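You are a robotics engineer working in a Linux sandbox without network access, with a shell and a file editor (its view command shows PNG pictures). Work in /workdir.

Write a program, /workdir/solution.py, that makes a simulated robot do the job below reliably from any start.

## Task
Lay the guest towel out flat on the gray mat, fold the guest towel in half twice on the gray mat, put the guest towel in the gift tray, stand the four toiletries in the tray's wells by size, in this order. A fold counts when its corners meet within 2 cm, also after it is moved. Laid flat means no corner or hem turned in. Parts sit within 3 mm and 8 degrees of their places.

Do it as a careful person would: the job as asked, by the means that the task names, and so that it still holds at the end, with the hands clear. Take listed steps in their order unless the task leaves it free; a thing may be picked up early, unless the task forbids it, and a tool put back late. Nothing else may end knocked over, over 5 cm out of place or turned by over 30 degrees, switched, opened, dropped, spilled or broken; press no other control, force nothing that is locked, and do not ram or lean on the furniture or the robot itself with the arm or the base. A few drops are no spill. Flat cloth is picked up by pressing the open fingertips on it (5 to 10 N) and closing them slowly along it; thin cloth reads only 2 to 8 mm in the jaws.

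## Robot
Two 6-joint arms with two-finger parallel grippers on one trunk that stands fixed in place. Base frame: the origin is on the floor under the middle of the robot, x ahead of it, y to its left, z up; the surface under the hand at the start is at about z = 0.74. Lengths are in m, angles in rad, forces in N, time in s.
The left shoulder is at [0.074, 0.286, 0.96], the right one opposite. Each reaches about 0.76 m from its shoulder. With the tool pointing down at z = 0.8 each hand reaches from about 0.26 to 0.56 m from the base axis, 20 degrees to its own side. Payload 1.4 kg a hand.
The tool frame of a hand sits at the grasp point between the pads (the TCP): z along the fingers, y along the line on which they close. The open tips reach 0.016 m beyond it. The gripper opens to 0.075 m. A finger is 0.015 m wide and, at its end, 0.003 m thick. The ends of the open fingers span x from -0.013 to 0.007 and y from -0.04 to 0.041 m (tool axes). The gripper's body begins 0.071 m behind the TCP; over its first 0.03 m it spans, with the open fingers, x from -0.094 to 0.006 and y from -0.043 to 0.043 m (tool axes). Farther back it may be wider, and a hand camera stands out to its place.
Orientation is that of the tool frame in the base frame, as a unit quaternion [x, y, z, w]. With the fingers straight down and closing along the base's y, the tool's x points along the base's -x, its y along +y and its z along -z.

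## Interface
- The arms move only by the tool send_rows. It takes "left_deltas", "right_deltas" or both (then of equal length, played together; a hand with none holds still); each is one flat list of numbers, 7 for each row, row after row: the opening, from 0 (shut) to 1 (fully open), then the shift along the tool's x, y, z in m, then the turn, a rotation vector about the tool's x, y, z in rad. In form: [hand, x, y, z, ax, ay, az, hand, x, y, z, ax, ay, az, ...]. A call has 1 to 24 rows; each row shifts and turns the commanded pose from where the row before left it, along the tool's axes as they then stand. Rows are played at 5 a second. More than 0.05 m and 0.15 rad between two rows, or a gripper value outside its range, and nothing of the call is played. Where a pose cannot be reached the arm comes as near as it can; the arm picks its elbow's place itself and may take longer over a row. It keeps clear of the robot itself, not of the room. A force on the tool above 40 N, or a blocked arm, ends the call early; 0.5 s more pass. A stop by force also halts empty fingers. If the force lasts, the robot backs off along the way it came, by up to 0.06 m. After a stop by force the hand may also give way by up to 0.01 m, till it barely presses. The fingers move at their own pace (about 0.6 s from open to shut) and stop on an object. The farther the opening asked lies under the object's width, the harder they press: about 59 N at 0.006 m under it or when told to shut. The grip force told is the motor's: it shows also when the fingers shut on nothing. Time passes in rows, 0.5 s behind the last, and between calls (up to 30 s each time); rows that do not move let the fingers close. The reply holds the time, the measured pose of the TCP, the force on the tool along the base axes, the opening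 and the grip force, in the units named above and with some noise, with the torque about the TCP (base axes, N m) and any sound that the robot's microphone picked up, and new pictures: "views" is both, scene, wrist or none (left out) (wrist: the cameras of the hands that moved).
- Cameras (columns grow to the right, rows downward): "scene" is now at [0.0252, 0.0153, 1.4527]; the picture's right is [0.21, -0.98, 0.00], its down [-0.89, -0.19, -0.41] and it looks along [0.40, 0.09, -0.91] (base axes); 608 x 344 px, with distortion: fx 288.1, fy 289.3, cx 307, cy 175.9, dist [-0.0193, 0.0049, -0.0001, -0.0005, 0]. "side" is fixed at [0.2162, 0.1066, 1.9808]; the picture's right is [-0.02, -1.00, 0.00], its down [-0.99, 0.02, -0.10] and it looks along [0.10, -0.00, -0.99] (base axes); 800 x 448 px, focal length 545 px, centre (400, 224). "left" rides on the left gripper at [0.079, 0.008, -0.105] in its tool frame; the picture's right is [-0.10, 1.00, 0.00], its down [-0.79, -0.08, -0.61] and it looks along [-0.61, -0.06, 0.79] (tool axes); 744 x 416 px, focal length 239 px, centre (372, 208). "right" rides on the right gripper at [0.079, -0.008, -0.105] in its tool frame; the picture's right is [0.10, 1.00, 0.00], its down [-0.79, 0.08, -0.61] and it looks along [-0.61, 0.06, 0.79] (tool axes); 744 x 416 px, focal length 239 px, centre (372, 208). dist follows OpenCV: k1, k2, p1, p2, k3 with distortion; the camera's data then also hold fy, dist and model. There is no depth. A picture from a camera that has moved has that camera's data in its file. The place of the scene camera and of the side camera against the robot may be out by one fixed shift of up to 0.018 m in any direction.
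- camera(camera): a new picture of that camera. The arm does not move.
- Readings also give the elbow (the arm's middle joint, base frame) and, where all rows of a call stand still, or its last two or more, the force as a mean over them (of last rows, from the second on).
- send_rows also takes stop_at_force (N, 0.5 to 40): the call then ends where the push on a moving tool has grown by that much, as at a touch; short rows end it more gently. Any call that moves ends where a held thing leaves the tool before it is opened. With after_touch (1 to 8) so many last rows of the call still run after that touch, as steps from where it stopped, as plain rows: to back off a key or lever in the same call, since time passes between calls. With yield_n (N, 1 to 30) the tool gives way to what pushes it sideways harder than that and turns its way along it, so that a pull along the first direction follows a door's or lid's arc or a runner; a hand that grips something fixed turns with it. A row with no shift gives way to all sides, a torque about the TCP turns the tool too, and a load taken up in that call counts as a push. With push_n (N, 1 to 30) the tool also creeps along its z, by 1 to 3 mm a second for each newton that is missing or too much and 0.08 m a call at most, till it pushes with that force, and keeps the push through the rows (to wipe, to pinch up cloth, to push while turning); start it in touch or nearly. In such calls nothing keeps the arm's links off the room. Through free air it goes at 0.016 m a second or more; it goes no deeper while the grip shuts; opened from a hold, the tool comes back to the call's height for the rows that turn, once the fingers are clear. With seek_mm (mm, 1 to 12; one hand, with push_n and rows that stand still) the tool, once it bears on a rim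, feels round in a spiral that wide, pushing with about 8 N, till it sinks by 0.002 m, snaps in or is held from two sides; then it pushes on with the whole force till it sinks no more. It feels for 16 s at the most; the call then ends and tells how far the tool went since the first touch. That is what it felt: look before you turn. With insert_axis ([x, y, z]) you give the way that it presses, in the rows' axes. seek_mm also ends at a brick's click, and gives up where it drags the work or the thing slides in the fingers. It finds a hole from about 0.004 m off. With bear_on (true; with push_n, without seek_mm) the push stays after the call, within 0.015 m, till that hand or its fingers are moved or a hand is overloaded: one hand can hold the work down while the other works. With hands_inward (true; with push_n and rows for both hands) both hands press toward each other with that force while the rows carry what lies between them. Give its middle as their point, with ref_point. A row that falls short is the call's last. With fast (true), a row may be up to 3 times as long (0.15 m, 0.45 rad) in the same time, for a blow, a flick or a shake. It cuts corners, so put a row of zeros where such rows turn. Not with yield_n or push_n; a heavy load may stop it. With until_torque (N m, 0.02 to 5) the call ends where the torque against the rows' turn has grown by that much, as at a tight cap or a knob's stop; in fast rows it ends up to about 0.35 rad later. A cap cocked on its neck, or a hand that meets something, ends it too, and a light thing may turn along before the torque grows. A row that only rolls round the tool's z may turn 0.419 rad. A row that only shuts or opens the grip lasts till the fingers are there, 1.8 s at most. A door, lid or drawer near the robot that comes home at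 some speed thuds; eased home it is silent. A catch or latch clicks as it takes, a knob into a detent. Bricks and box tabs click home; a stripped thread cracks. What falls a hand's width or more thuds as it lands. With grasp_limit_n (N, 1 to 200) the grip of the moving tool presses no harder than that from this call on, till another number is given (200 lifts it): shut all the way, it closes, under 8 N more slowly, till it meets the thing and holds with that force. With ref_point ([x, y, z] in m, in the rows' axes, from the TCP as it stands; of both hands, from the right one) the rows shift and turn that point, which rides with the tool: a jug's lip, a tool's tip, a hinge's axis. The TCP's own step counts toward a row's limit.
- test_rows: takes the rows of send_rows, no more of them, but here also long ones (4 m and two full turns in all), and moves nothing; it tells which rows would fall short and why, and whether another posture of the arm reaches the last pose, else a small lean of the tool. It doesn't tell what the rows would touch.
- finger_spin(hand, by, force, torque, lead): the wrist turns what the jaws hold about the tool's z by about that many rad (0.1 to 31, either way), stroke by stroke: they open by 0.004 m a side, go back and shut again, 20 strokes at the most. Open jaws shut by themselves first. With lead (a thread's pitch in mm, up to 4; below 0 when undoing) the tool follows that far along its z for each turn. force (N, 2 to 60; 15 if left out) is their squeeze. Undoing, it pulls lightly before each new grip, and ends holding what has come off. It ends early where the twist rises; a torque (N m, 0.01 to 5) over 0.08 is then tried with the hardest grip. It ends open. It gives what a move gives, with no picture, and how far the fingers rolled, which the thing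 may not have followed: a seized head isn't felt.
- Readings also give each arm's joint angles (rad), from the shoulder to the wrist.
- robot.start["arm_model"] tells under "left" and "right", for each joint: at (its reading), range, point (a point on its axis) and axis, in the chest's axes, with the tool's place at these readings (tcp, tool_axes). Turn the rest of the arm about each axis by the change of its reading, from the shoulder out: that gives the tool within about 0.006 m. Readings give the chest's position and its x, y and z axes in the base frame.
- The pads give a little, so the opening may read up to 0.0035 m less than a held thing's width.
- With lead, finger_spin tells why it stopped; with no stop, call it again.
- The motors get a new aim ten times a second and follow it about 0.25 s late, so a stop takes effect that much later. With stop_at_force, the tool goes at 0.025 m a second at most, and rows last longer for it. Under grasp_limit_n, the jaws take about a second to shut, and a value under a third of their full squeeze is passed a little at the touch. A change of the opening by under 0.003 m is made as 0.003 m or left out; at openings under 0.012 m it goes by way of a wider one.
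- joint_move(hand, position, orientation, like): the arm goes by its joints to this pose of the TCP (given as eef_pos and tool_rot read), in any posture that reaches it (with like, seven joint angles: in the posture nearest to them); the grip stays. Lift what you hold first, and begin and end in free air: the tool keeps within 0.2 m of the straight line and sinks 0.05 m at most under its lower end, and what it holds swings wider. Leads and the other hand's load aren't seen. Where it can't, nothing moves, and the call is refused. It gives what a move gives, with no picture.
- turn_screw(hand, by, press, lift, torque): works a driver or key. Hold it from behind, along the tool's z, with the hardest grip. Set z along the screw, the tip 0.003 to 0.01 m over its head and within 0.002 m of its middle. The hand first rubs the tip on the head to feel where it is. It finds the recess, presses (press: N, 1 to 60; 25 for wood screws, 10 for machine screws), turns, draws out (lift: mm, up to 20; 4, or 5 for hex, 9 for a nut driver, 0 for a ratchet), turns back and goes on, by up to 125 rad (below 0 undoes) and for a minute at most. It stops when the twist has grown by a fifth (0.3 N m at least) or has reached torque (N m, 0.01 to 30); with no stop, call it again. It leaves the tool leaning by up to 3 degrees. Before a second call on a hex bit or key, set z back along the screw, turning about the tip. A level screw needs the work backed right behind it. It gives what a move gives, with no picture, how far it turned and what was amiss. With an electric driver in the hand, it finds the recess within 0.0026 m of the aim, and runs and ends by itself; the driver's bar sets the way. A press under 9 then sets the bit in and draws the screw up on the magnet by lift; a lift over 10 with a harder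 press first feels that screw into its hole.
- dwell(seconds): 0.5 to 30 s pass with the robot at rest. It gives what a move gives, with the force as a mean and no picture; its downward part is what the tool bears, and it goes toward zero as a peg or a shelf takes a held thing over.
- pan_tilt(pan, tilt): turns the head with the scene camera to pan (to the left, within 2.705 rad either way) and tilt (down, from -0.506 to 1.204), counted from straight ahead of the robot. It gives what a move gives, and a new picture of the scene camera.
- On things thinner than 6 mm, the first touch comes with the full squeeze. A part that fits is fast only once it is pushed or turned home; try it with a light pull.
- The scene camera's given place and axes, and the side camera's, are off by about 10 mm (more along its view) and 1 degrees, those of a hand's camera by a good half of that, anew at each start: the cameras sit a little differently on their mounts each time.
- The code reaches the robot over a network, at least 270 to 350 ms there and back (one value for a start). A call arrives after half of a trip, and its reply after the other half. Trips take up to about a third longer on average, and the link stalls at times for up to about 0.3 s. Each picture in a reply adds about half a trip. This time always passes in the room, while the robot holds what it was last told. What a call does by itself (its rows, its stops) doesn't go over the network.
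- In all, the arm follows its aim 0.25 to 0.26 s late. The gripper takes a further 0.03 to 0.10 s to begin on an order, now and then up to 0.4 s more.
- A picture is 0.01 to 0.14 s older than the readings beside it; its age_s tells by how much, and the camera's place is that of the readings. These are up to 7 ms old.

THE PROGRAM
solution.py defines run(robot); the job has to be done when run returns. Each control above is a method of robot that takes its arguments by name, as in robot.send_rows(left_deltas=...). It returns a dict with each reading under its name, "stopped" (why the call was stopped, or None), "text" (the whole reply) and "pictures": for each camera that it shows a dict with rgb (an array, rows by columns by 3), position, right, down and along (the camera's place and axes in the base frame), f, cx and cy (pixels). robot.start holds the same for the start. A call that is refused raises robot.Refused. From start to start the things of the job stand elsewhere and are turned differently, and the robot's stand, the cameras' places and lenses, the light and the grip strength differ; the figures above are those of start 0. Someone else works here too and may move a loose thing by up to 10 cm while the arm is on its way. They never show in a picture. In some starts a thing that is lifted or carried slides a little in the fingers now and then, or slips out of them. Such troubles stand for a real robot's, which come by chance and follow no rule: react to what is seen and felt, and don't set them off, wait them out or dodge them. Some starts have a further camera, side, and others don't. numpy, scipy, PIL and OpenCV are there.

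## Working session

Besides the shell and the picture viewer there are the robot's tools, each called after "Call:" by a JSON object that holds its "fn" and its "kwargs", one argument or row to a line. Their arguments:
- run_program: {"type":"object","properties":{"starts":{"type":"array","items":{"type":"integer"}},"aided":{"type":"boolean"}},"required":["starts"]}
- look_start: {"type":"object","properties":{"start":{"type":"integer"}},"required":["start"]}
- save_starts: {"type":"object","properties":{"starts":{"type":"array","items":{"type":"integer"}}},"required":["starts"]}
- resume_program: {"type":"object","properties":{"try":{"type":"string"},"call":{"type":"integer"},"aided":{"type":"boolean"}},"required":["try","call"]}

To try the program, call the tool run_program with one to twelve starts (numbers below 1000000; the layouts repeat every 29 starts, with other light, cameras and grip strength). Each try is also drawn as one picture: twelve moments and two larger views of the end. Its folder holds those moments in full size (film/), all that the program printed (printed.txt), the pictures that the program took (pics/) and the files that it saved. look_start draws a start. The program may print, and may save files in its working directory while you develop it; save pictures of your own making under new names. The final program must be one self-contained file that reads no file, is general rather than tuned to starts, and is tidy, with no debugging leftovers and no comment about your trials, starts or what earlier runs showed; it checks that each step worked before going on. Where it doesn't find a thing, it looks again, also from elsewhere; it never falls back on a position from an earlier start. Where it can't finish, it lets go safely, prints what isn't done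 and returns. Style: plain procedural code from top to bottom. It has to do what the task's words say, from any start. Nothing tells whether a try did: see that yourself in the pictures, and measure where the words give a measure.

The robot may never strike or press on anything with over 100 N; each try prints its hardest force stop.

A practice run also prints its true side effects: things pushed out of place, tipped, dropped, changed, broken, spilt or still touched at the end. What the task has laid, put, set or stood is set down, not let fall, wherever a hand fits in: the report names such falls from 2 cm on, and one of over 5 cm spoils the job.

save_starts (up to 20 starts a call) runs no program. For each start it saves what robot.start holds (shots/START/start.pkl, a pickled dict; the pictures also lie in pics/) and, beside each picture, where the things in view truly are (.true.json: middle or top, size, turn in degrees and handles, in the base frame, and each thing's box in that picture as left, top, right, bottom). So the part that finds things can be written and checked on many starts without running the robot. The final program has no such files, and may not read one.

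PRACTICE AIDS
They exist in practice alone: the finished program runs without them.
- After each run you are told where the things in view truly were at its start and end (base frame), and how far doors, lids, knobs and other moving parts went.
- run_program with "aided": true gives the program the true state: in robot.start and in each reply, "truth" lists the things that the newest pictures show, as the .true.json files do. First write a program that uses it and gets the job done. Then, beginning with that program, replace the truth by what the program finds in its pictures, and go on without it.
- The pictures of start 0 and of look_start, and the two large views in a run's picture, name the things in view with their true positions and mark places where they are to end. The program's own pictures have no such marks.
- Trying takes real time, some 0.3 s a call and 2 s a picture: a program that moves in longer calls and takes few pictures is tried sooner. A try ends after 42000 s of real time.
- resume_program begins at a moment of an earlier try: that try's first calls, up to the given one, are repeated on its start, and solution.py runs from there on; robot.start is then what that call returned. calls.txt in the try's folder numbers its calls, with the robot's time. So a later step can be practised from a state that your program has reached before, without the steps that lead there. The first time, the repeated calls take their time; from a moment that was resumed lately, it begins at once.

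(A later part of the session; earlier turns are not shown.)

```bash
cd /workdir && cat src/k_wells.py src/x8.py src/dev.py
```

```text
# ---------------------------------------------------------------- standing the toiletries in their wells

SPINS = np.arange(24) * np.pi / 12
GRIP_FORCE = 25.0


def note_tray(pose):
    state["tray"] = pose
    state["solids"].update(tray_solids(pose))
    if "towel" in state["solids"]:
        state["solids"]["towel"] = np.append(from_frame(COMPARTMENT, pose), pose[2]), np.array([0.06, 0.09]), 0.0, 0.79


def well(name):
    return at(from_frame([WELL_LINE, WELLS[name][0]], state["tray"]), FLOOR)


def take_stock(view):
    """Note the tray and the toiletries that a picture of the whole table shows; returns those that it shows."""
    found = []
    for name in ("pot", "tube", "balm", "vial"):
        pose = find_thing(without_things(view, found), name, state["mat"][:2], 0.7)
        if pose is not None:
            note_thing(name, *pose)
            found.append(name)
    return found


def grasp_pose(name, foot, axes, spin, lean):
    """The fingertips' middle and the hand's axes for a grasp across a toiletry's upper part."""
    R = axes @ grip_axes(np.stack(np.broadcast_arrays(spin, 0.0, lean), -1))
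    return foot + axes[:, 2] * (TOILETRIES[name][1] - TOILETRIES[name][5] + 0.006) + R[..., 2] * 0.006, R


def best_spin(hand, name, foot, axes, lean, spare):
    """The turn about a toiletry's axis that leaves arm and hand the most room, and a cost that is above 10 if none does."""
    tips, R = grasp_pose(name, foot, axes, SPINS, lean)
    jaw = min(2 * TOILETRIES[name][0] + spare, JAW)
    places, points = tips - R[..., 2] * TIP, hand_points(hand, jaw)
    margin = np.minimum(*(reach_margin(hand, places + UP * z, R) for z in (-0.005, 0.06)))
    room = clearance(places[:, None] + points @ R.transpose(0, 2, 1), [name]).min(1)
    roll = np.abs(joint_angles(hand, places, R)[0][:, 5])
    cost = ramp(-margin, -0.4, 0) + 1.5 * ramp(-room, -0.014, 0) + 0.1 * roll + 10 * (margin < 0.08) + 10 * (room < 0.002)
    return SPINS[cost.argmin()], cost.min()


def plan_move(name, goal, hands=HANDS, leans=np.arange(-9, 10) * 0.1):
    """The hand and lean that serve both where a toiletry is and where it is to stand, and their cost."""
    options = [(best_spin(hand, name, *state["things"][name], lean, 0.02)[1] + abs(lean - 0.05)
                + best_spin(hand, name, goal, np.eye(3), lean, 0.012)[1], hand, lean) for hand in hands for lean in leans]
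    return min(options)


def free_spot(name):
    """A bare, level place near a toiletry, where it can be stood up."""
    spots = plan_grid(0.02, (0.24, -0.25), (0.45, 0.3)).reshape(-1, 2)
    level = box_distance(in_frame(spots, state["mat"]), MAT) < -0.03
    for other, (pose, half, rounding, _) in state["solids"].items():
        beside = box_distance(in_frame(spots, pose), half) - rounding
        level &= np.abs(beside) > 0.03 if other == "board" else (beside > 0.045) | (other == name)
    spots = spots[level][np.argsort(length(spots[level] - state["things"][name][0][:2]))][:40:4]
    plans = [(plan_move(name, at(spot, ground(spot)), leans=(-0.9, -0.8, -0.7, 0.9, 1.0, 1.1)), at(spot, ground(spot))) for spot in spots]
    return min(plans, key=lambda plan: plan[0][0] + 2 * length(plan[1] - state["things"][name][0]), default=((np.inf, None, None), None))


def close_look(hand, name):
    """Find a toiletry anew in the hand's newest picture; returns whether it is there."""
    view = seen(hand)
    view = without_things(view, [other for other in ("vial", "balm") if other != name and other in state["things"]])
    pose = find_thing(view, name, state["things"][name][0][:2], 0.13)
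    if pose is None:
        return False
    standing = pose[1][2, 2] > 0.5
    foot, axes, agrees = fit_thing(view, name, *pose, [0.01, 0.01, 0.004, 0.2, 0.2], (10, 7, 5, 3, 2))
    if standing and axes[2, 2] > np.cos(0.14):
        foot, axes, agrees = fit_thing(view, name, foot, np.eye(3), [0.01, 0.01, 0.004, 1e-4, 1e-4], (3, 2))
    log("close", name, round(state["score"], 2), round(agrees, 2), off_truth(name, foot, axes))
    note_thing(name, foot, axes)
    return agrees > 0.3


def pick(hand, name, lean):
    """Grasp a toiletry; returns its foot and axes in the tool frame, or None."""
    radius = TOILETRIES[name][0]
    jaw = min(2 * radius + 0.02, JAW)
    for height in (0.075, 0.06, 0.05):
        before = state["things"][name][0]
        spin, cost = best_spin(hand, name, *state["things"][name], lean, 0.02)
        tip, R = grasp_pose(name, *state["things"][name], spin, lean)
        log("pick", name, hand, lean, spin, round(cost, 2))
        if cost > 10 or not travel({hand: (tip + UP * height, grip_angles(R))}, JAW, "wrist") or not close_look(hand, name):
            return None
        if length(state["things"][name][0] - before) < 0.02:
            break
    else:
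        return None
    foot, axes = state["things"][name]
    tip, R = grasp_pose(name, foot, axes, heading(-(axes.T @ R)[:, 0]), lean)
    over, down = tip_step(tip + UP * 0.045, R, jaw), tip_step(tip, R, jaw, 4)
    move({hand: [over]})
    settle({hand: over[:2]}, 0.002, 2)
    if not move({hand: [step(state["aim"][hand][0] + down[0] - over[0], rows=4)]}):
        return None
    settle({hand: down[:2]}, 0.002, 2)
    move({hand: [step(jaw=0.0), step(rows=3)]}, grasp_limit_n=GRIP_FORCE, views="wrist")
    log("gripped", grip_width(hand), state["reply"][hand + "_finger_force"], measured(hand)[0] - down[0])
    if abs(grip_width(hand) - 2 * radius) > 0.007:
        return None
    p, R = measured(hand)
    foot, axes = R.T @ (foot - p), R.T @ axes
    return in_hand(hand, name, foot * [1, 0, 1], upright(unit(axes[:, 2] * [1, 0, 1])), 0.003)


def in_hand(hand, name, foot, axes, slide):
    """The held toiletry's foot and axes in the tool frame, as the hand's newest picture shows them, or None."""
    view = seen(hand)
    p, R = view["tool"]
    fits = [fit_thing(view, name, p + R @ foot, R @ axes, [slide] * 3 + [15 * slide] * 2, windows) for windows in ((4, 3, 2), (16, 11, 7, 4, 3, 2))]
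    foot, axes, agrees = max(fits, key=lambda fit: fit[2])
    log("held", name, R.T @ (foot - p), R.T @ axes[:, 2], [round(fit[2], 2) for fit in fits], off_truth(name, foot, axes))
    state["things"][name] = foot, axes
    return (R.T @ (foot - p), R.T @ axes) if agrees > 0.25 and grip_width(hand) > TOILETRIES[name][0] else None


def standing_pose(hand, held, foot):
    """The tool's pose, near its aim, that stands what it holds upright with its foot at a place."""
    R = state["aim"][hand][1]
    R = upright(R @ held[1][:, 2]).T @ R
    return foot - R @ held[0], R


def tray_from_hand(hand):
    """How the tray lies in the hand's newest picture: its pose and how much higher it seems, or None."""
    view = seen(hand)
    view = without_things({**view, "hidden": view["hidden"] | grown(cloth(view) > 0.5, 4)}, state["things"])

    def sight(x):
        return nudged(view, np.array([x[4], x[5], 0, 0, 0, -x[3]])), tray_edges(x[:3], view["p"])
    x, counts = fit_outlines([(sight, range(6))], np.append(state["tray"], [0, 0, 0]), [0.01, 0.01, 0.04, 0.003, 0.008, 0.008], (12, 8, 5, 3, 2))
    log("tray", x - np.append(state["tray"], [0, 0, 0]), counts)
    return (sight(x)[0], view, x[:3]) if counts[0, 1] > max(0.3 * counts[0, 0], 25) else None


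def bring(hand, name, held, lean, goal):
    """Carry a held toiletry, as low as what stands around allows, until it hangs over a place."""
    tip, R = grasp_pose(name, goal + UP * 0.028, np.eye(3), best_spin(hand, name, goal, np.eye(3), lean, 0.012)[0], lean)
    ring = held[0] + at(ray(SPINS[::3]) * TOILETRIES[name][0], 0.0) @ held[1].T
    points = np.vstack([ring, hand_points(hand, 2 * TOILETRIES[name][0])])
    for height in (0.82, 0.84, 0.86, 0.885):
        path = way(hand, tip, grip_angles(R), height=height, legs=8)
        if min(clearance(leg[0] + points @ leg[1].T, [name]).min() for leg in path[:-1]) > 0.012:
            break
    log("bring", height)
    return move({hand: path + [step()]}, 0.04, "wrist")


def into_well(hand, name, held):
    """Bring the held toiletry over its well by sight, and press it home; returns whether it went down."""
    for gap, last in ((0.012, False), (0.004, True)):
        held = in_hand(hand, name, *held, 0.003)
        sighted = held and tray_from_hand(hand)
        if not sighted:
            return False
        fitted, view, pose = sighted
        spot = at(from_frame([WELL_LINE, WELLS[name][0]], pose), STRIP_TOP)
        spot = view["p"] + view["R"] @ fitted["R"].T @ (spot - fitted["p"])
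        goal = standing_pose(hand, held, spot + UP * gap)
        log("well", spot - well(name), measured(hand)[0] - goal[0])
        move({hand: [step(state["aim"][hand][0] + goal[0] - measured(hand)[0], turn(turn_vector(goal[1] @ measured(hand)[1].T)) @ state["aim"][hand][1], rows=2)]})
        settle({hand: goal}, 0.0008, 4, DEV_VIEWS if last else "wrist")
    log("aligned", measured(hand)[0] - goal[0], truth_in_well(name))
    down = (-state["aim"][hand][1][2]).tolist()
    for feel in ({}, {"seek_mm": 4}):
        move({hand: [step(rows=9)]}, push_n=5.0, insert_axis=down, views=DEV_VIEWS, **feel)
        p, R = measured(hand)
        sunk = spot[2] - (p + R @ held[0])[2]
        log("sunk", sunk, state["reply"][hand + "_ft_force"], truth_in_well(name), state["reply"]["text"][:200] if feel else "")
        if sunk > 0.007:
            return True
    return False


def release(hand, name):
    """Open the hand a little, and draw it up."""
    jaw = min(2 * TOILETRIES[name][0] + 0.014, JAW)
    p, R = state["aim"][hand]
    move({hand: [step(jaw=jaw, rows=3), step(p + UP * 0.02, rows=2), step(p + UP * 0.06), step(jaw=JAW, rows=2)]}, grasp_limit_n=200, views="wrist")


def in_well(view, name):
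    """Whether a picture from close by shows a toiletry upright and down in its well."""
    foot, axes, agrees = fit_thing(view, name, well(name), np.eye(3), [0.01, 0.01, 0.01, 0.1, 0.1], (10, 7, 4, 3, 2))
    log("in well", name, foot - well(name), axes[:, 2], agrees, truth_in_well(name))
    return agrees > 0.3 and length(foot[:2] - well(name)[:2]) < 0.012 and foot[2] < FLOOR + 0.008 and axes[2, 2] > np.cos(0.14)


def stand_in_well(name):
    """One go at taking a toiletry to its well, or at standing it up if it lies; returns whether it is in its well."""
    goal, lying = well(name), state["things"][name][1][2, 2] < 0.5
    (cost, hand, lean), goal = free_spot(name) if lying else (plan_move(name, goal), goal)
    log("plan", name, round(cost, 2), hand, lean, goal)
    if cost > 10:
        return False
    park([other for other in HANDS if other != hand])
    held = pick(hand, name, lean)
    placed = held and bring(hand, name, held, lean, goal)
    if placed and not lying:
        placed = into_well(hand, name, held)
    elif placed:
        held = in_hand(hand, name, *held, 0.003)
        if held:
            move({hand: [step(*standing_pose(hand, held, goal + UP * 0.012), rows=2)]})
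            move({hand: [step(rows=9)]}, push_n=3.0, insert_axis=(-state["aim"][hand][1][2]).tolist())
    release(hand, name)
    if placed and not lying and in_well(seen(hand), name):
        note_thing(name, well(name), np.eye(3))
        return True
    return False

DEV_VIEWS,DEV_SCENE,DEV_BOTH='wrist','scene','both'
def run(robot):
    n=startno(); robot=Spy(robot); begin(robot)
    ok=survey(); view=look('scene'); note_tray(state['caltray']); board=find_board(view,state['tray'])
    state['solids']['board']=(board,BOARD_HALF,0.0,BOARD_TOP); state['solids']['towel']=None; note_tray(state['tray'])
    log('survey',ok,state['tray'],true_thing('gift tray'),take_stock(view))
    for name in TOILETRIES:
        for attempt in range(3):
            if stand_in_well(name): log('DONE',name); break
            park(HANDS); log('AGAIN',name,take_stock(look('scene')))
    park(HANDS); look('scene'); log('END',[truth_in_well(k) for k in TOILETRIES])

# ---- DEV
import os, pickle, time as _time
np.set_printoptions(precision=4,suppress=True,linewidth=200)
def startno(): return int(os.getcwd().split('start')[-1].split('_')[0])
def log(*a):
    with open('log.txt','a') as f: print(f"[{state['reply']['time_s']:.0f}]" if state else '',*a,file=f)
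class Spy:
    def __init__(s,robot):
        os.makedirs('pics',exist_ok=True); s.r=robot; s.start=robot.start; s.Refused=robot.Refused; s.seen=set(os.listdir('pics')); s.n=0; s.t0=_time.time(); s.truth=robot.start.get('truth'); s.known={}; s.note(s.truth)
        s.rec('start',{},robot.start,sorted(f for f in s.seen if f.endswith('png')))
    def note(s,t):
        for th in (t if isinstance(t,list) else t['things']) if t else []:
            if 'centre' in th: s.known[th['name']]=th
    def rec(s,name,kw,r,files):
        d={k:v for k,v in r.items() if k!='pictures'}
        d['pictures']={c:{k:v for k,v in p.items() if k!='rgb'} for c,p in (r.get('pictures') or {}).items()}
        with open('trace.pkl','ab') as f: pickle.dump(dict(n=s.n,call=name,kw=kw,reply=d,files=files,real=_time.time()-s.t0,aim=dict(state.get('aim',{})),mount=dict(state.get('mount',{})),st={k:state.get(k) for k in ('error','head','cast','mat','mount','tray','solids','things')}),f)
    def __getattr__(s,name):
        fn=getattr(s.r,name)
        def call(**kw):
            r=fn(**kw); s.n+=1
            now=set(os.listdir('pics')); files=sorted(f for f in now-s.seen if f.endswith('png')); s.seen=now
            s.rec(name,kw,r,files)
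            if r.get('truth'): s.truth=r['truth']; s.note(s.truth)
            hs=[h for h in HANDS if h+'_deltas' in kw]
            with open('log.txt','a') as f:
                print(f"  #{s.n} t={r.get('time_s')} real={_time.time()-s.t0:.0f} {name}",{k:(len(v)//7 if 'deltas' in k else v) for k,v in kw.items()},
                  *[f"{h[0]} {r[h+'_eef_pos']} F{r[h+'_ft_force']} w{r[h+'_grip_width']} g{r[h+'_finger_force']}" for h in hs if h+'_eef_pos' in r],(r.get('stopped') or '')[:90],['NOTE '+l[:170] for l in r['text'].split('\n') if 'out of reach' in l or 'leant' in l or 'sound' in l or 'thud' in l] or '',files,file=f)
            return r
        return call
def true_thing(name): return state['robot'].known.get(name)
def tw(tag=''):
    T=true_thing('guest towel')
    if T is None: log(tag,'no towel'); return state.get('T')
    c=np.array(T['own_corners']); state['T']=c
    log(tag,'TOWEL',c.tolist(),'open',T['lies_open'],'top',T['top_z'],'edges',np.round(np.linalg.norm(c-np.roll(c,-1,0),axis=1),3),'diag',np.round(np.linalg.norm(c[:2]-c[2:],axis=1),3))
    return c
def truth_solids():
    t,b=true_thing('gift tray'),true_thing('black prep board')
    if t: state['tray']=np.array([*t['centre'][:2],np.radians(t['yaw'])]); state['solids'].update(tray_solids(state['tray']))
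    state['solids']['board']=(np.array([*b['centre'][:2],np.radians(b['yaw']+90)]) if b else state['mat']+[-0.01,-0.28,0],BOARD_HALF,0,BOARD_TOP)
    for k in ['hand cream pot','bath salts tube','rose oil vial','balm stick']:
        t=true_thing(k)
        if t: state['solids'][k]=(np.array([*t['centre'][:2],0]),np.zeros(2),max(t['size'][:2])/2,t['foot_top_z'][1])
def next_job():
    import json,fcntl
    with open('/workdir/tmp/queue.json','r+') as f:
        fcntl.flock(f,fcntl.LOCK_EX); q=json.load(f); job=q.pop(0); f.seek(0); f.truncate(); json.dump(q,f)
    return job
def restore(run):
    t=state['reply']['time_s']; tr=[]
    with open(f'/workdir/runs/{run}/trace.pkl','rb') as f:
        while True:
            try: tr.append(pickle.load(f))
            except EOFError: break
    k=min(range(len(tr)-1),key=lambda k:abs((tr[k]['reply'].get('time_s') or -9)-t))
    state.update({a:b for a,b in tr[k+1]['st'].items() if b is not None}); state['aim']=tr[k+1]['aim']
    state['sent']={h:reading_for(h,*state['aim'][h]) for h in HANDS}
    state['jaw']={h:(0.0 if grip_width(h)<0.015 else min(grip_width(h),JAW)) for h in HANDS}
    for e in tr[:k+1]: state['robot'].note(e['reply'].get('truth'))
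    log('restored',run,tr[k]['n'],t,tr[k]['reply']['time_s'])
def play(legs,**k):
    return move({h:[l[h] for l in legs] for h in legs[0]},**k)
NAMES={'pot':'hand cream pot','tube':'bath salts tube','vial':'rose oil vial','balm':'balm stick'}
def off_truth(name,foot,axes):
    t=true_thing(NAMES[name])
    return 'no truth' if t is None else f"off {np.round((foot+axes[:,2]*TOILETRIES[name][1]/2-t['centre'])*1000,1)} tilt {np.degrees(np.arccos(min(axes[2,2],1))):.0f}/{t['tilt']}"
def truth_in_well(name):
    t,y=true_thing(NAMES[name]),true_thing('gift tray')
    if t is None or y is None: return 'no truth'
    return f"TRUE {np.round((t['centre'][:2]-from_frame([WELL_LINE,WELLS[name][0]],np.array([*y['centre'][:2],np.radians(y['yaw'])])))*1000,1)} z {t['foot_top_z'][0]} tilt {t['tilt']}"
```

```bash
cd /workdir && cat src/g_towel.py src/h_cloth.py
```

```text
# ---------------------------------------------------------------- seeing the towel

LONG, SHORT, CLOTH_TOP = 0.376, 0.258, 0.745


def cloth(view):
    glare = (view["rgb"][..., 2] > 245) * (view["yellow"] < -0.04)
    return ramp(np.maximum(-view["yellow"], 2.6 * view["red"] * glare), 0.12, 0.22) * (view["red"] > -0.05) * ~view["hidden"]


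def outline(view, centre, size, cell, z=CLOTH_TOP):
    """The rim of the largest patch of cloth around a place, anticlockwise, and which of its points are really seen."""
    grid = plan_grid(cell, centre - size, centre + size)
    pixels = project(view, at(grid, z))
    mask = grown(grown(sample(cloth(view), pixels) > 0.5, 1), -1)
    rims = cv2.findContours(mask.astype(np.uint8), cv2.RETR_EXTERNAL, cv2.CHAIN_APPROX_NONE)[0]
    rim = max(rims, key=cv2.contourArea)[:, 0, ::-1] if rims else []
    if len(rim) * cell < 0.08:
        return None, None
    blind = sample(view["hidden"], pixels, 1.0) > 0
    blind[[0, -1]] = blind[:, [0, -1]] = True
    points, shown = grid[rim[:, 0], rim[:, 1]], ~grown(blind, 3)[rim[:, 0], rim[:, 1]]
    run = np.append(0, np.cumsum(length(np.roll(points, -1, 0) - points)))
    even = np.searchsorted(run, np.arange(0, run[-1], 0.002)) % len(points)
    points, shown = points[even], shown[even]
    return (points, shown) if area(points) > 0 else (points[::-1], shown[::-1])


def area(rim):
    return 0.5 * (left_of(rim) * np.roll(rim, -1, 0)).sum()


def tips(rim, shown):
    """The rim's pointed places: where, their angle, and which way the rim runs on from them and back."""
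    span = min(16, len(rim) // 5)
    ahead, behind = unit(np.roll(rim, -span, 0) - rim), unit(np.roll(rim, span, 0) - rim)
    angle = np.arctan2((left_of(ahead) * behind).sum(1), (ahead * behind).sum(1)) % (2 * np.pi)
    sharpest = (angle == ndimage.minimum_filter1d(angle, span, mode="wrap")) & (angle < 2.3) & shown
    found = []
    for k in np.nonzero(sharpest)[0]:
        around = np.roll(rim, span + 2 - k, 0)[:2 * span + 5]
        on, back = unit(around[-3:].mean(0) - around[span + 5:span + 8].mean(0)), unit(around[:3].mean(0) - around[span - 3:span].mean(0))
        nose = around[span - 3:span + 8]
        found.append(dict(at=nose[np.argmin(nose @ (on + back))], angle=angle[k], index=k, on=on, back=back))
    return found


def towel_outline(z=CLOTH_TOP):
    return outline(look("scene"), state["mat"][:2], 0.6, 0.002, z)


def drift(view, rim, spot, size, z=CLOTH_TOP):
    """How far a hand camera sees the cloth around a spot shifted from this rim; None where they don't match."""
    near, shown = outline(view, spot, size + 0.03, 0.0015, z)
    near = [] if near is None else near[shown & (length(near - spot) < size)]
    if len(near) < 15:
        return None
    tree, shift = cKDTree(np.vstack([rim, (rim + np.roll(rim, 1, 0)) / 2])), np.zeros(2)
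    for cell, blur in ((0.003, 0.005), (0.0005, 0.003)):
        shifts = shift + plan_grid(cell, [-6 * cell] * 2, [6.5 * cell] * 2).reshape(-1, 2)
        match = np.exp(-0.5 * (tree.query(near - shifts[:, None])[0] / blur) ** 2).mean(1)
        shift = shifts[np.argmax(match - (length(shifts) / 0.05) ** 2)]
    return shift if match.max() > 0.35 else None


def bow(rim, a, b):
    """How far the rim strays from the straight line between two of its points."""
    first, last = (np.argmin(length(rim - p)) for p in (a, b))
    between = np.roll(rim, -first, 0)[:(last - first) % len(rim) + 1]
    return np.abs((between - a) @ left_of(unit(b - a))).max()


def corners_of(rim):
    """Where the sides of a four-sided rim meet: near left, near right, far right, far left."""
    angle = wrap(np.radians(cv2.minAreaRect(rim.astype(np.float32))[2]), np.pi / 2)
    corners = []
    for k in np.argmax(rim @ ray(angle + np.pi * np.array([0.75, 1.25, 1.75, 0.25])).T, 0):
        around = np.roll(rim, -k, 0)
        sides = [cv2.fitLine(part.astype(np.float32), cv2.DIST_L2, 0, 1e-4, 1e-4)[:, 0] for part in (around[7:35], around[-34:-6])]
        normals = np.array([left_of(side[:2]) for side in sides])
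        square = abs(np.linalg.det(normals)) > 0.7
        corners.append(np.linalg.solve(normals, [n @ side[2:] for n, side in zip(normals, sides)]) if square else rim[k])
    return np.array(corners, float)


def unevenness(rim, shown, size):
    """How far the rim is from a rectangle of this size (ahead, sideways); 1 is the limit."""
    corners = corners_of(rim)
    after = np.roll(corners, -1, 0)
    sides = length(after - corners) - np.tile(size[::-1] - 0.007, 2)
    diagonals = length(corners[:2] - corners[2:]) - length(size - 0.007)
    cut = cKDTree(rim).query(corners)[0]
    bows = [bow(rim, a, b) for a, b in zip(corners, after)]
    return np.array([np.abs(sides).max() / 0.015, np.abs(diagonals).max() / 0.018, cut.max() / 0.0088, max(bows) / 0.016, 2.0 * (~shown).any()])


def near_hem(rim, found):
    """The two corners of a clean long hem that faces the robot, left one first, or None."""
    pairs = []
    for a in found:
        for b in found:
            hem = b["at"] - a["at"]
            if LONG - 0.04 < length(hem) < LONG + 0.02 and unit(hem)[1] < -0.7:
                blunt = max(abs(a["angle"] - 1.57), abs(b["angle"] - 1.57))
                pairs.append((abs(length(hem) - LONG) / 0.04 + bow(rim, a["at"], b["at"]) / 0.04 + blunt / 0.8, a, b))
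    score, a, b = min(pairs, key=lambda pair: pair[0], default=(np.inf, None, None))
    return (a, b) if score < 1.7 else None


def corner_near(view, guess, ahead, outward):
    """Where a hand camera sees the corner that points ahead and outward, near a guess; None if it doesn't."""
    rim, shown = outline(view, guess, 0.09, 0.0015)
    if rim is None or not shown.any():
        return None
    a, b = ((rim[shown] - guess) @ np.column_stack([ahead, outward])).T
    tip = np.argmax(a + 0.6 * b)
    hem = a[(np.abs(b - b[tip] + 0.025) < 0.017) & (np.abs(a - a[tip]) < 0.012)]
    side = b[(np.abs(a - a[tip] + 0.017) < 0.01) & (np.abs(b - b[tip]) < 0.01)]
    return guess + ahead * np.median(hem) + outward * np.median(side) if min(len(hem), len(side)) > 3 else None

# ---------------------------------------------------------------- gripping cloth

DEPTH, INSET, LAYER = 0.026, 0.02, 0.0036
TURNS = np.stack(np.meshgrid(np.linspace(-1, 1, 9), np.arange(-18, 19) * 0.05, [0, 0.2, 0.45]), -1).reshape(-1, 3)


def clamp(edge_at, inward, side, depth=DEPTH, layers=1, play=0.3):
    """A grip on an edge: one fingertip pins the cloth, on this side of the yaw, and the other scoops the edge up."""
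    rise = LAYER * layers
    return dict(spot=edge_at + inward * depth, inward=inward, side=side, depth=depth, layers=layers, rise=rise, floor=MAT_TOP,
                yaw=heading(inward) - side * np.pi / 2, tilt=0.0, play=play, kind="clamp", jaw=min(depth + 0.01 + 0.6 * rise, JAW))


def landing(edge_at, inward, side, depth=DEPTH, layers=1, floor=MAT_TOP, play=0.3):
    """A grip as it sets its edge down: only the pinning fingertip touches."""
    return {**clamp(edge_at, inward, side, depth, layers, play), "floor": floor, "kind": "landing"}


def nip(spot, inward, side, jaw, layers, floor=MAT_TOP):
    """A grip from above: both fingertips draw the cloth up into a ridge."""
    return {**clamp(spot, inward, side, 0.0, layers, 0.1), "floor": floor, "kind": "nip", "jaw": jaw}


def clamp_pose(grip, jaw, yaw, tilt, lean):
    """The fingertips' middle and the hand's angles when a grip has closed to this opening."""
    jaw *= grip["kind"] != "nip"
    cant = {"landing": -0.12, "nip": 0.0, "clamp": np.arcsin(grip["rise"] / max(jaw, 0.008 + 1.1 * grip["rise"]))}[grip["kind"]] - lean
    place = grip["spot"] - grip["side"] * left_of(ray(yaw)) * jaw * np.cos(cant)[..., None] / 2
    height = grip["floor"] + grip["rise"] - jaw * np.sin(cant) / 2 + 0.005 * np.abs(np.sin(tilt))
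    return at(place, height), np.stack([yaw, grip["side"] * cant, tilt], -1)


def clamp_step(grip, jaw, shift, rows=1):
    tip, angles = clamp_pose(grip, max(jaw, 0.004 + grip["rise"]), *grip["turn"])
    return tip_step(tip + shift, grip_axes(angles), jaw, rows)


def fit_turn(hand, grip):
    """Choose the yaw, tilt and lean that reach and room allow for a grip; returns their cost."""
    def lack_of(turns):
        lack = 0.0
        for jaw in (grip["jaw"], 0.004 + grip["rise"]):
            tip, angles = clamp_pose(grip, jaw, *turns.T)
            axes = grip_axes(angles)
            pressed = tip - axes[..., 2] * TIP - UP * 0.006
            lack = lack + shortfall(hand, tip, axes, jaw) + np.maximum(0.5 - reach_margin(hand, pressed, axes) / 0.09, 0)
        return lack
    changes = TURNS[(TURNS[:, 2] == 0) | (grip["kind"] == "landing")] * [grip["play"], 1, 1] - [0, grip["tilt"], 0]
    options = changes + [grip["yaw"], grip["tilt"], 0]
    grip["turn"], cost = cheapest(options, length(changes * [2, 1, 0.8]), lack_of)
    return cost


def holding(hand):
    return state["jaw"][hand] == 0 and grip_width(hand) > 0.0018


def press(hand, force, jaw=None):
    """Let the fingertips sink till they bear on what is under them, and open or close them along it."""
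    down = {"insert_axis": (-state["aim"][hand][1][2]).tolist()} if abs(aimed_angles(hand)[2]) > 0.15 else {}
    move({hand: [step(jaw=jaw, rows=9)]}, push_n=force, views=DEV_VIEWS if jaw is not None else None, **down)


def take(hand, grip, rim):
    """Grip the cloth where it lies as the rim tells, with a second try; returns whether the hand holds it."""
    fit_turn(hand, grip)
    for _ in range(2):
        tip, angles = clamp_pose(grip, grip["jaw"], *grip["turn"])
        if not travel({hand: (tip + UP * 0.06, angles)}, JAW, "wrist"):
            return False
        shift = drift(seen(hand), rim, grip["spot"], 0.22 if grip["kind"] == "nip" else 0.06 + 0.015 * grip["layers"], MAT_TOP + 0.004 * grip["layers"])
        log("drift", hand, shift, grip["turn"], grip["spot"])
        if shift is None:
            return False
        over = clamp_step(grip, grip["jaw"], at(shift, 0.007 + 0.002 * grip["layers"]), 3)
        if not move({hand: [over]}):
            return False
        settle({hand: over[:2]}, 0.002, 2)
        press(hand, 8.0 if grip["kind"] == "nip" else 6.5)
        log("down", hand, fingertip(hand) - tip - at(shift, 0.0), grip_angles(measured(hand)[1]), state["reply"][hand + "_ft_force"])
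        if grip["kind"] == "nip":
            press(hand, 8.0, 0.0)
        else:
            sunk = aimed_tip(hand) - tip + at(-0.008 * ray(angles[0]) * np.sin(angles[2]), 0.001 - 0.002 * ramp(length(tip[:2] - arm_base(hand)), 0.22, 0.32))
            move({hand: [clamp_step(grip, jaw, sunk) for jaw in np.arange(grip["jaw"], 0.0085 + grip["rise"], -0.004)]})
            move({hand: [clamp_step(grip, 0.0, sunk + UP * 0.0003 * k) for k in range(4)]}, views=DEV_VIEWS)
        log("closed", hand, fingertip(hand) - clamp_pose(grip, 0.004 + grip["rise"], *grip["turn"])[0] - at(shift, 0.0), grip_width(hand), state["reply"][hand + "_ft_force"])
        if holding(hand):
            grip["spot"] = grip["spot"] + shift
            return True
    return False


def carry(tracks, speed=0.035, views=None):
    """Lead gripping hands along their tracks (fingertip place and wished angles); returns whether they still hold."""
    moved = move({h: [air_step(h, tip, wish) for tip, wish in track] for h, track in tracks.items()}, speed, views)
    return moved and all(holding(h) for h in tracks)


def hover(grip, back, height, cant):
    """A track's stop over a grip's place, so far toward the cloth's body, with the fingers leaning that way."""
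    yaw, tilt, lean = grip["turn"]
    return at(grip["spot"] + grip["inward"] * back, grip["floor"] + height), (yaw, grip["side"] * (cant - 1.5 * lean), tilt)


def laying(grip, hang, drag):
    """The track that brushes hanging cloth down, so that it lies flat behind its edge when that has come to a grip's place."""
    stops = [(hang + drag + 0.01, hang + 0.04, 0.15), (hang + drag - 0.025, hang, 0.25),
             (hang + drag - 0.08, hang - 0.045, 0.3), (0.025, 0.028 + grip["rise"], 0.3)]
    return [hover(grip, *stop) for stop in stops]


def steady_tilt(hand, grip, track_of):
    """Give a grip the tilt that also serves the track that goes with it; returns what the two cost."""
    fit_turn(hand, grip)
    grip["tilt"] = grip["turn"][1]
    for tip, (yaw, cant, _) in track_of(grip):
        grip["tilt"] = eased(hand, tip, (yaw, cant, grip["tilt"]), 0.008)[0][2]
    cost = fit_turn(hand, grip)
    return cost + 0.5 * abs(grip["turn"][1]) + max(eased(hand, tip, wish, 0.008)[1] for tip, wish in track_of(grip))


def set_down(grips):
    """Pin the held edges at these places, let them unroll, and lift the hands off."""
    over = {h: clamp_step(grip, 0.0, UP * 0.012, 2) for h, grip in grips.items()}
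    move({h: [leg] for h, leg in over.items()})
    settle({h: leg[:2] for h, leg in over.items()}, 0.002, 2, DEV_VIEWS if state.get("fine") else None)
    tw("over")
    paths = {}
    for hand, grip in grips.items():
        log("set", hand, measured(hand)[0] - over[hand][0], grip["spot"], grip["turn"])
        off = state["aim"][hand][0] - over[hand][0] - UP * 0.002
        paths[hand] = [clamp_step(grip, 0.0, off, 3)]
        paths[hand] += [clamp_step(grip, jaw, off) for jaw in np.linspace(0.008 + grip["rise"], grip["jaw"], 8)]
        paths[hand] += [clamp_step(grip, grip["jaw"], off + UP * z, 2) for z in (0.0, 0.025, 0.07)]
    if DEV_VIEWS and state.get("fine"):
        move({h: path[:1] for h, path in paths.items()}, views=DEV_VIEWS); tw("pinned")
        if grip["kind"] == "nip":
            press(hand, 6.5); press(hand, 6.5, grip["jaw"]); tw("opened")
        else:
            move({h: path[1:10] for h, path in paths.items()}, views=DEV_VIEWS); tw("opened")
        paths = {h: path[10:] for h, path in paths.items()}
    move(paths, views=DEV_VIEWS if state.get("fine") else None)


def let_go():
    """Lower whatever cloth the hands hold onto the mat, and open them."""
    for hand in HANDS:
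        tip, angles = aimed_tip(hand), aimed_angles(hand)
        if holding(hand) and tip[2] > 0.8:
            low = at(from_frame([0.08, SIDE[hand] * 0.13], state["place"]), 0.77)
            carry({hand: [(at(low, tip[2]), angles), (low, angles * [1, 0, 0])]})
    for hand in HANDS:
        if state["jaw"][hand] == 0:
            move({hand: [air_step(hand, aimed_tip(hand) + UP * z, aimed_angles(hand), 0.04, 3) for z in (0.0, 0.06)]})


# ---------------------------------------------------------------- laying the towel flat

def hem_clamp(place, hand):
    return clamp(from_frame([0.0, SIDE[hand] * (LONG / 2 - INSET)], place), ray(place[2]), -1)


def work_place():
    """Where the flat towel lies best for both hands: the middle of its near hem, and the heading across it."""
    mat, options = state["mat"], []
    near = max(0.014 - MAT[0], 0.255 - mat[0])
    for v in np.arange(-0.15, MAT[1] - LONG / 2 - 0.02, 0.01):
        place = np.append(from_frame([near, v], mat), mat[2])
        rim = from_frame(box_points([0, -LONG / 2, 0], [SHORT, LONG / 2, 0], (9, 9, 1))[:, :2], place)
        room = min(box_distance(in_frame(rim, pose), half).min() - rounding for pose, half, rounding, _ in state["solids"].values())
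        if room > 0.025 and len(options) < 8:
            far = mirrored(hem_clamp(place, "right"), from_frame([SHORT / 2 + 0.022, INSET + 0.01 - LONG / 2], place), 1)
            cost = fit_turn("right", hem_clamp(place, "right")) + fit_turn("right", far)
            cost += fit_turn("left", clamp(from_frame([0.09, -LONG / 2], place), left_of(ray(mat[2])), 1, 0.035, 2, 0.15))
            options.append((cost - 8 * min(room, 0.045) + 2 * v, place))
    log("place", [(round(float(c), 2), round(float(p[1]), 3)) for c, p in options])
    return min(options, key=lambda option: option[0])[1] if options else None


def corner_clamp(tip, onward, side, inset=INSET):
    """A grip on the hem that runs on from a tip, or on the one that runs back from it."""
    along = tip["on"] if onward else tip["back"]
    return {**clamp(tip["at"] + along * inset, left_of(along) * (1 if onward else -1), side, play=0.45), "inset": inset}


def free_corner(rim, shown):
    """A grip for the left hand on what looks most like a free corner."""
    options = []
    for tip in tips(rim, shown):
        for side in (1, -1):
            grip = corner_clamp(tip, False, side)
            looks = 0.8 * abs(tip["angle"] - 1.57) - 8 * length(tip["at"] - rim.mean(0)) + 3 * tip["at"][0]
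            options.append((looks + 0.3 * fit_turn("left", grip) + 0.3 * (side > 0), grip))
    cost, grip = min(options, key=lambda option: option[0], default=(np.inf, None))
    return grip if cost < 1.5 else None


def swing(grip, middle, low):
    """Open the heap by the held corner, which ends within the right hand's reach.

    Low, the corner peels the heap open over its far side; otherwise the towel is hung up and trailed out."""
    place = state["place"]
    for u in (0.1, 0.075, 0.05, 0.025):
        anchor = np.append(from_frame([u, 0.005 - LONG / 2], place), place[2] + 0.2)
        if fit_turn("right", clamp(from_frame([0.0, INSET], anchor), ray(place[2]), -1)) < 0.75:
            break
    end = landing(from_frame([INSET, 0.0], anchor), left_of(ray(anchor[2])), -grip["side"], play=0.9)
    log("anchor", anchor, fit_turn("left", end), end["turn"])
    start, first = aimed_tip("left")[:2], aimed_angles("left") * [1, 0, 0]
    last = unwound("left", end["spot"], [end["turn"][0], 0, 0])
    if low:
        out, over = middle[0] + 0.09, min(anchor[1], middle[1] - 0.3)
        stops = [((start + [out, start[1] - 0.03]) / 2, 0.075, 0.2), ([out, start[1] - 0.04], 0.1, 0.4),
                 ([out - 0.01, (start[1] + over) / 2 - 0.03], 0.1, 0.6), ([out - 0.04, over], 0.1, 0.8),
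                 (from_frame([0.07, 0.01], anchor), 0.07, 1.0)]
    else:
        top = from_frame([0.12, LONG / 2 + 0.06], place)
        stops = [(middle, 0.2, 0.2), ((middle + top) / 2, 0.33, 0.6), (top, 0.35, 1.0)]
        stops += [(top + (end["spot"] - top) * run, z, 1.0) for run, z in ((0.05, 0.33), (0.2, 0.28), (0.5, 0.17), (0.8, 0.07))]
    track = [(at(xy, CLOTH_TOP + z), first + (last - first) * turned) for xy, z, turned in [(start, 0.035, 0.0)] + stops]
    if not carry({"left": track + [hover(end, 0.01, 0.025, 0.2)]}, 0.03):
        return False
    set_down({"left": end})
    return True


def hem_pairs(rim, shown):
    """Pairs of the rim's tips, in the rim's order, each with a doubt that they end a long hem."""
    found, pairs = tips(rim, shown), []

    def run(a, b):
        return (b["index"] - a["index"]) % len(rim) * 0.002

    def short_hem(a, b):
        square = max(a["angle"], b["angle"]) < 1.95
        return square and 0.2 < length(b["at"] - a["at"]) < SHORT + 0.01 and 0.225 < run(a, b) < SHORT + 0.028 and bow(rim, a["at"], b["at"]) < 0.03
    for a in found:
        for b in found:
            chord = b["at"] - a["at"]
            if 0.14 < length(chord) < LONG + 0.07 and run(a, b) < 0.5 and not short_hem(a, b):
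                beside = any(short_hem(c, a) or short_hem(b, c) for c in found)
                doubt = 4 * sum(max(tip["angle"] - 1.85, 0) for tip in (a, b)) - 0.7 * beside
                doubt += (6 if beside else 20) * max(0.3 - run(a, b), 0) + 12 * max(run(a, b) - 0.41, 0) + 15 * max(length(chord) - LONG, 0)
                doubt += 4 * (1 - max(a["on"] @ unit(chord), -b["back"] @ unit(chord)))
                doubt += sum(2 * max(2 - c["angle"], 0) for c in found if 0 < run(a, c) < run(a, b))
                pairs.append((doubt, a, b))
    return sorted(pairs, key=lambda pair: pair[0])


def long_hem(rim, shown, far_doubt):
    """Grips for both hands on what looks like the corners of a long hem, or None."""
    pairs = [(doubt + far_doubt * (b["at"][1] > a["at"][1]), a, b) for doubt, a, b in hem_pairs(rim, shown)]
    for doubt, a, b in sorted(pairs, key=lambda pair: pair[0])[:4]:
        near = b["at"][1] < a["at"][1]
        clean = bow(rim, a["at"], b["at"]) < 0.025 and length(a["at"] - b["at"]) > LONG - 0.04
        grips = {}
        for hand, tip in (("right", b if near else a), ("left", a if near else b)):
            inset = V["wide"] if clean and (tip["angle"] < 1.62 or hand == "right") else INSET
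            grips[hand] = corner_clamp(tip, tip is a, -1 if near else 1, inset)
        cost = sum(fit_turn(h, grip) for h, grip in grips.items())
        true = [length(state["T"][:, :2] - tip["at"]) for tip in (a, b)]
        log("pair", "".join("ABCD"[d.argmin()] if d.min() < 0.02 else "-" for d in true), round(doubt, 2), round(cost, 2), length(a["at"] - b["at"]), [g["inset"] for g in grips.values()], a["angle"], b["angle"])
        if doubt < 1.5 and cost < 10 and length(grips["left"]["spot"] - grips["right"]["spot"]) > 0.16:
            return grips
    return None


def spread(held):
    """With a long hem in both hands: hang the towel, and lay it down toward the robot."""
    place, hang, lifts = state["place"], SHORT - DEPTH, {}
    sideways = {h: SIDE[h] * (LONG / 2 - grip["inset"] - 0.001) for h, grip in held.items()}
    for hand, grip in held.items():
        start, first = aimed_tip(hand), aimed_angles(hand) * [1, 0, 1]
        top, wish = from_frame([0.1, sideways[hand] - SIDE[hand] * 0.004], place), np.array([place[2] + np.pi / 2, 0, first[2]])
        lifts[hand] = [(at(start[:2] + (top - start[:2]) * run - grip["inward"] * back, MAT_TOP + z), first + (wish - first) * run)
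                       for run, back, z in ((0.0, 0.01, 0.025), (0.4, 0.035, 0.07), (0.8, 0.02, 0.18), (1, 0.0, 0.29))]
    if not carry(lifts, 0.035, DEV_SCENE):
        return False
    tw("hung1")
    lacking = sideways["left"] - sideways["right"] - length(fingertip("left") - fingertip("right"))
    sideways["left"] -= lacking * (lacking > 0.016)
    grips = {h: landing(from_frame([0.0, sideways[h]], place), ray(place[2]), -1) for h in HANDS}
    for drag in (0.05, 0.035, 0.02, 0.005):
        costs = [steady_tilt(h, grip, lambda grip: laying(grip, hang, drag)) for h, grip in grips.items()]
        if max(costs) < 10:
            break
    log("spread", lacking, drag, costs, [g["turn"] for g in grips.values()])
    tracks = {h: laying(grip, hang, drag) for h, grip in grips.items()}
    if not carry({h: [((aimed_tip(h) + top) / 2, wish), (top, wish)] for h, ((top, wish), *_) in tracks.items()}, 0.035):
        return False
    move({h: [step(rows=3)] for h in HANDS})
    if not carry(tracks, 0.028):
        return False
    set_down(grips)
    return True
```

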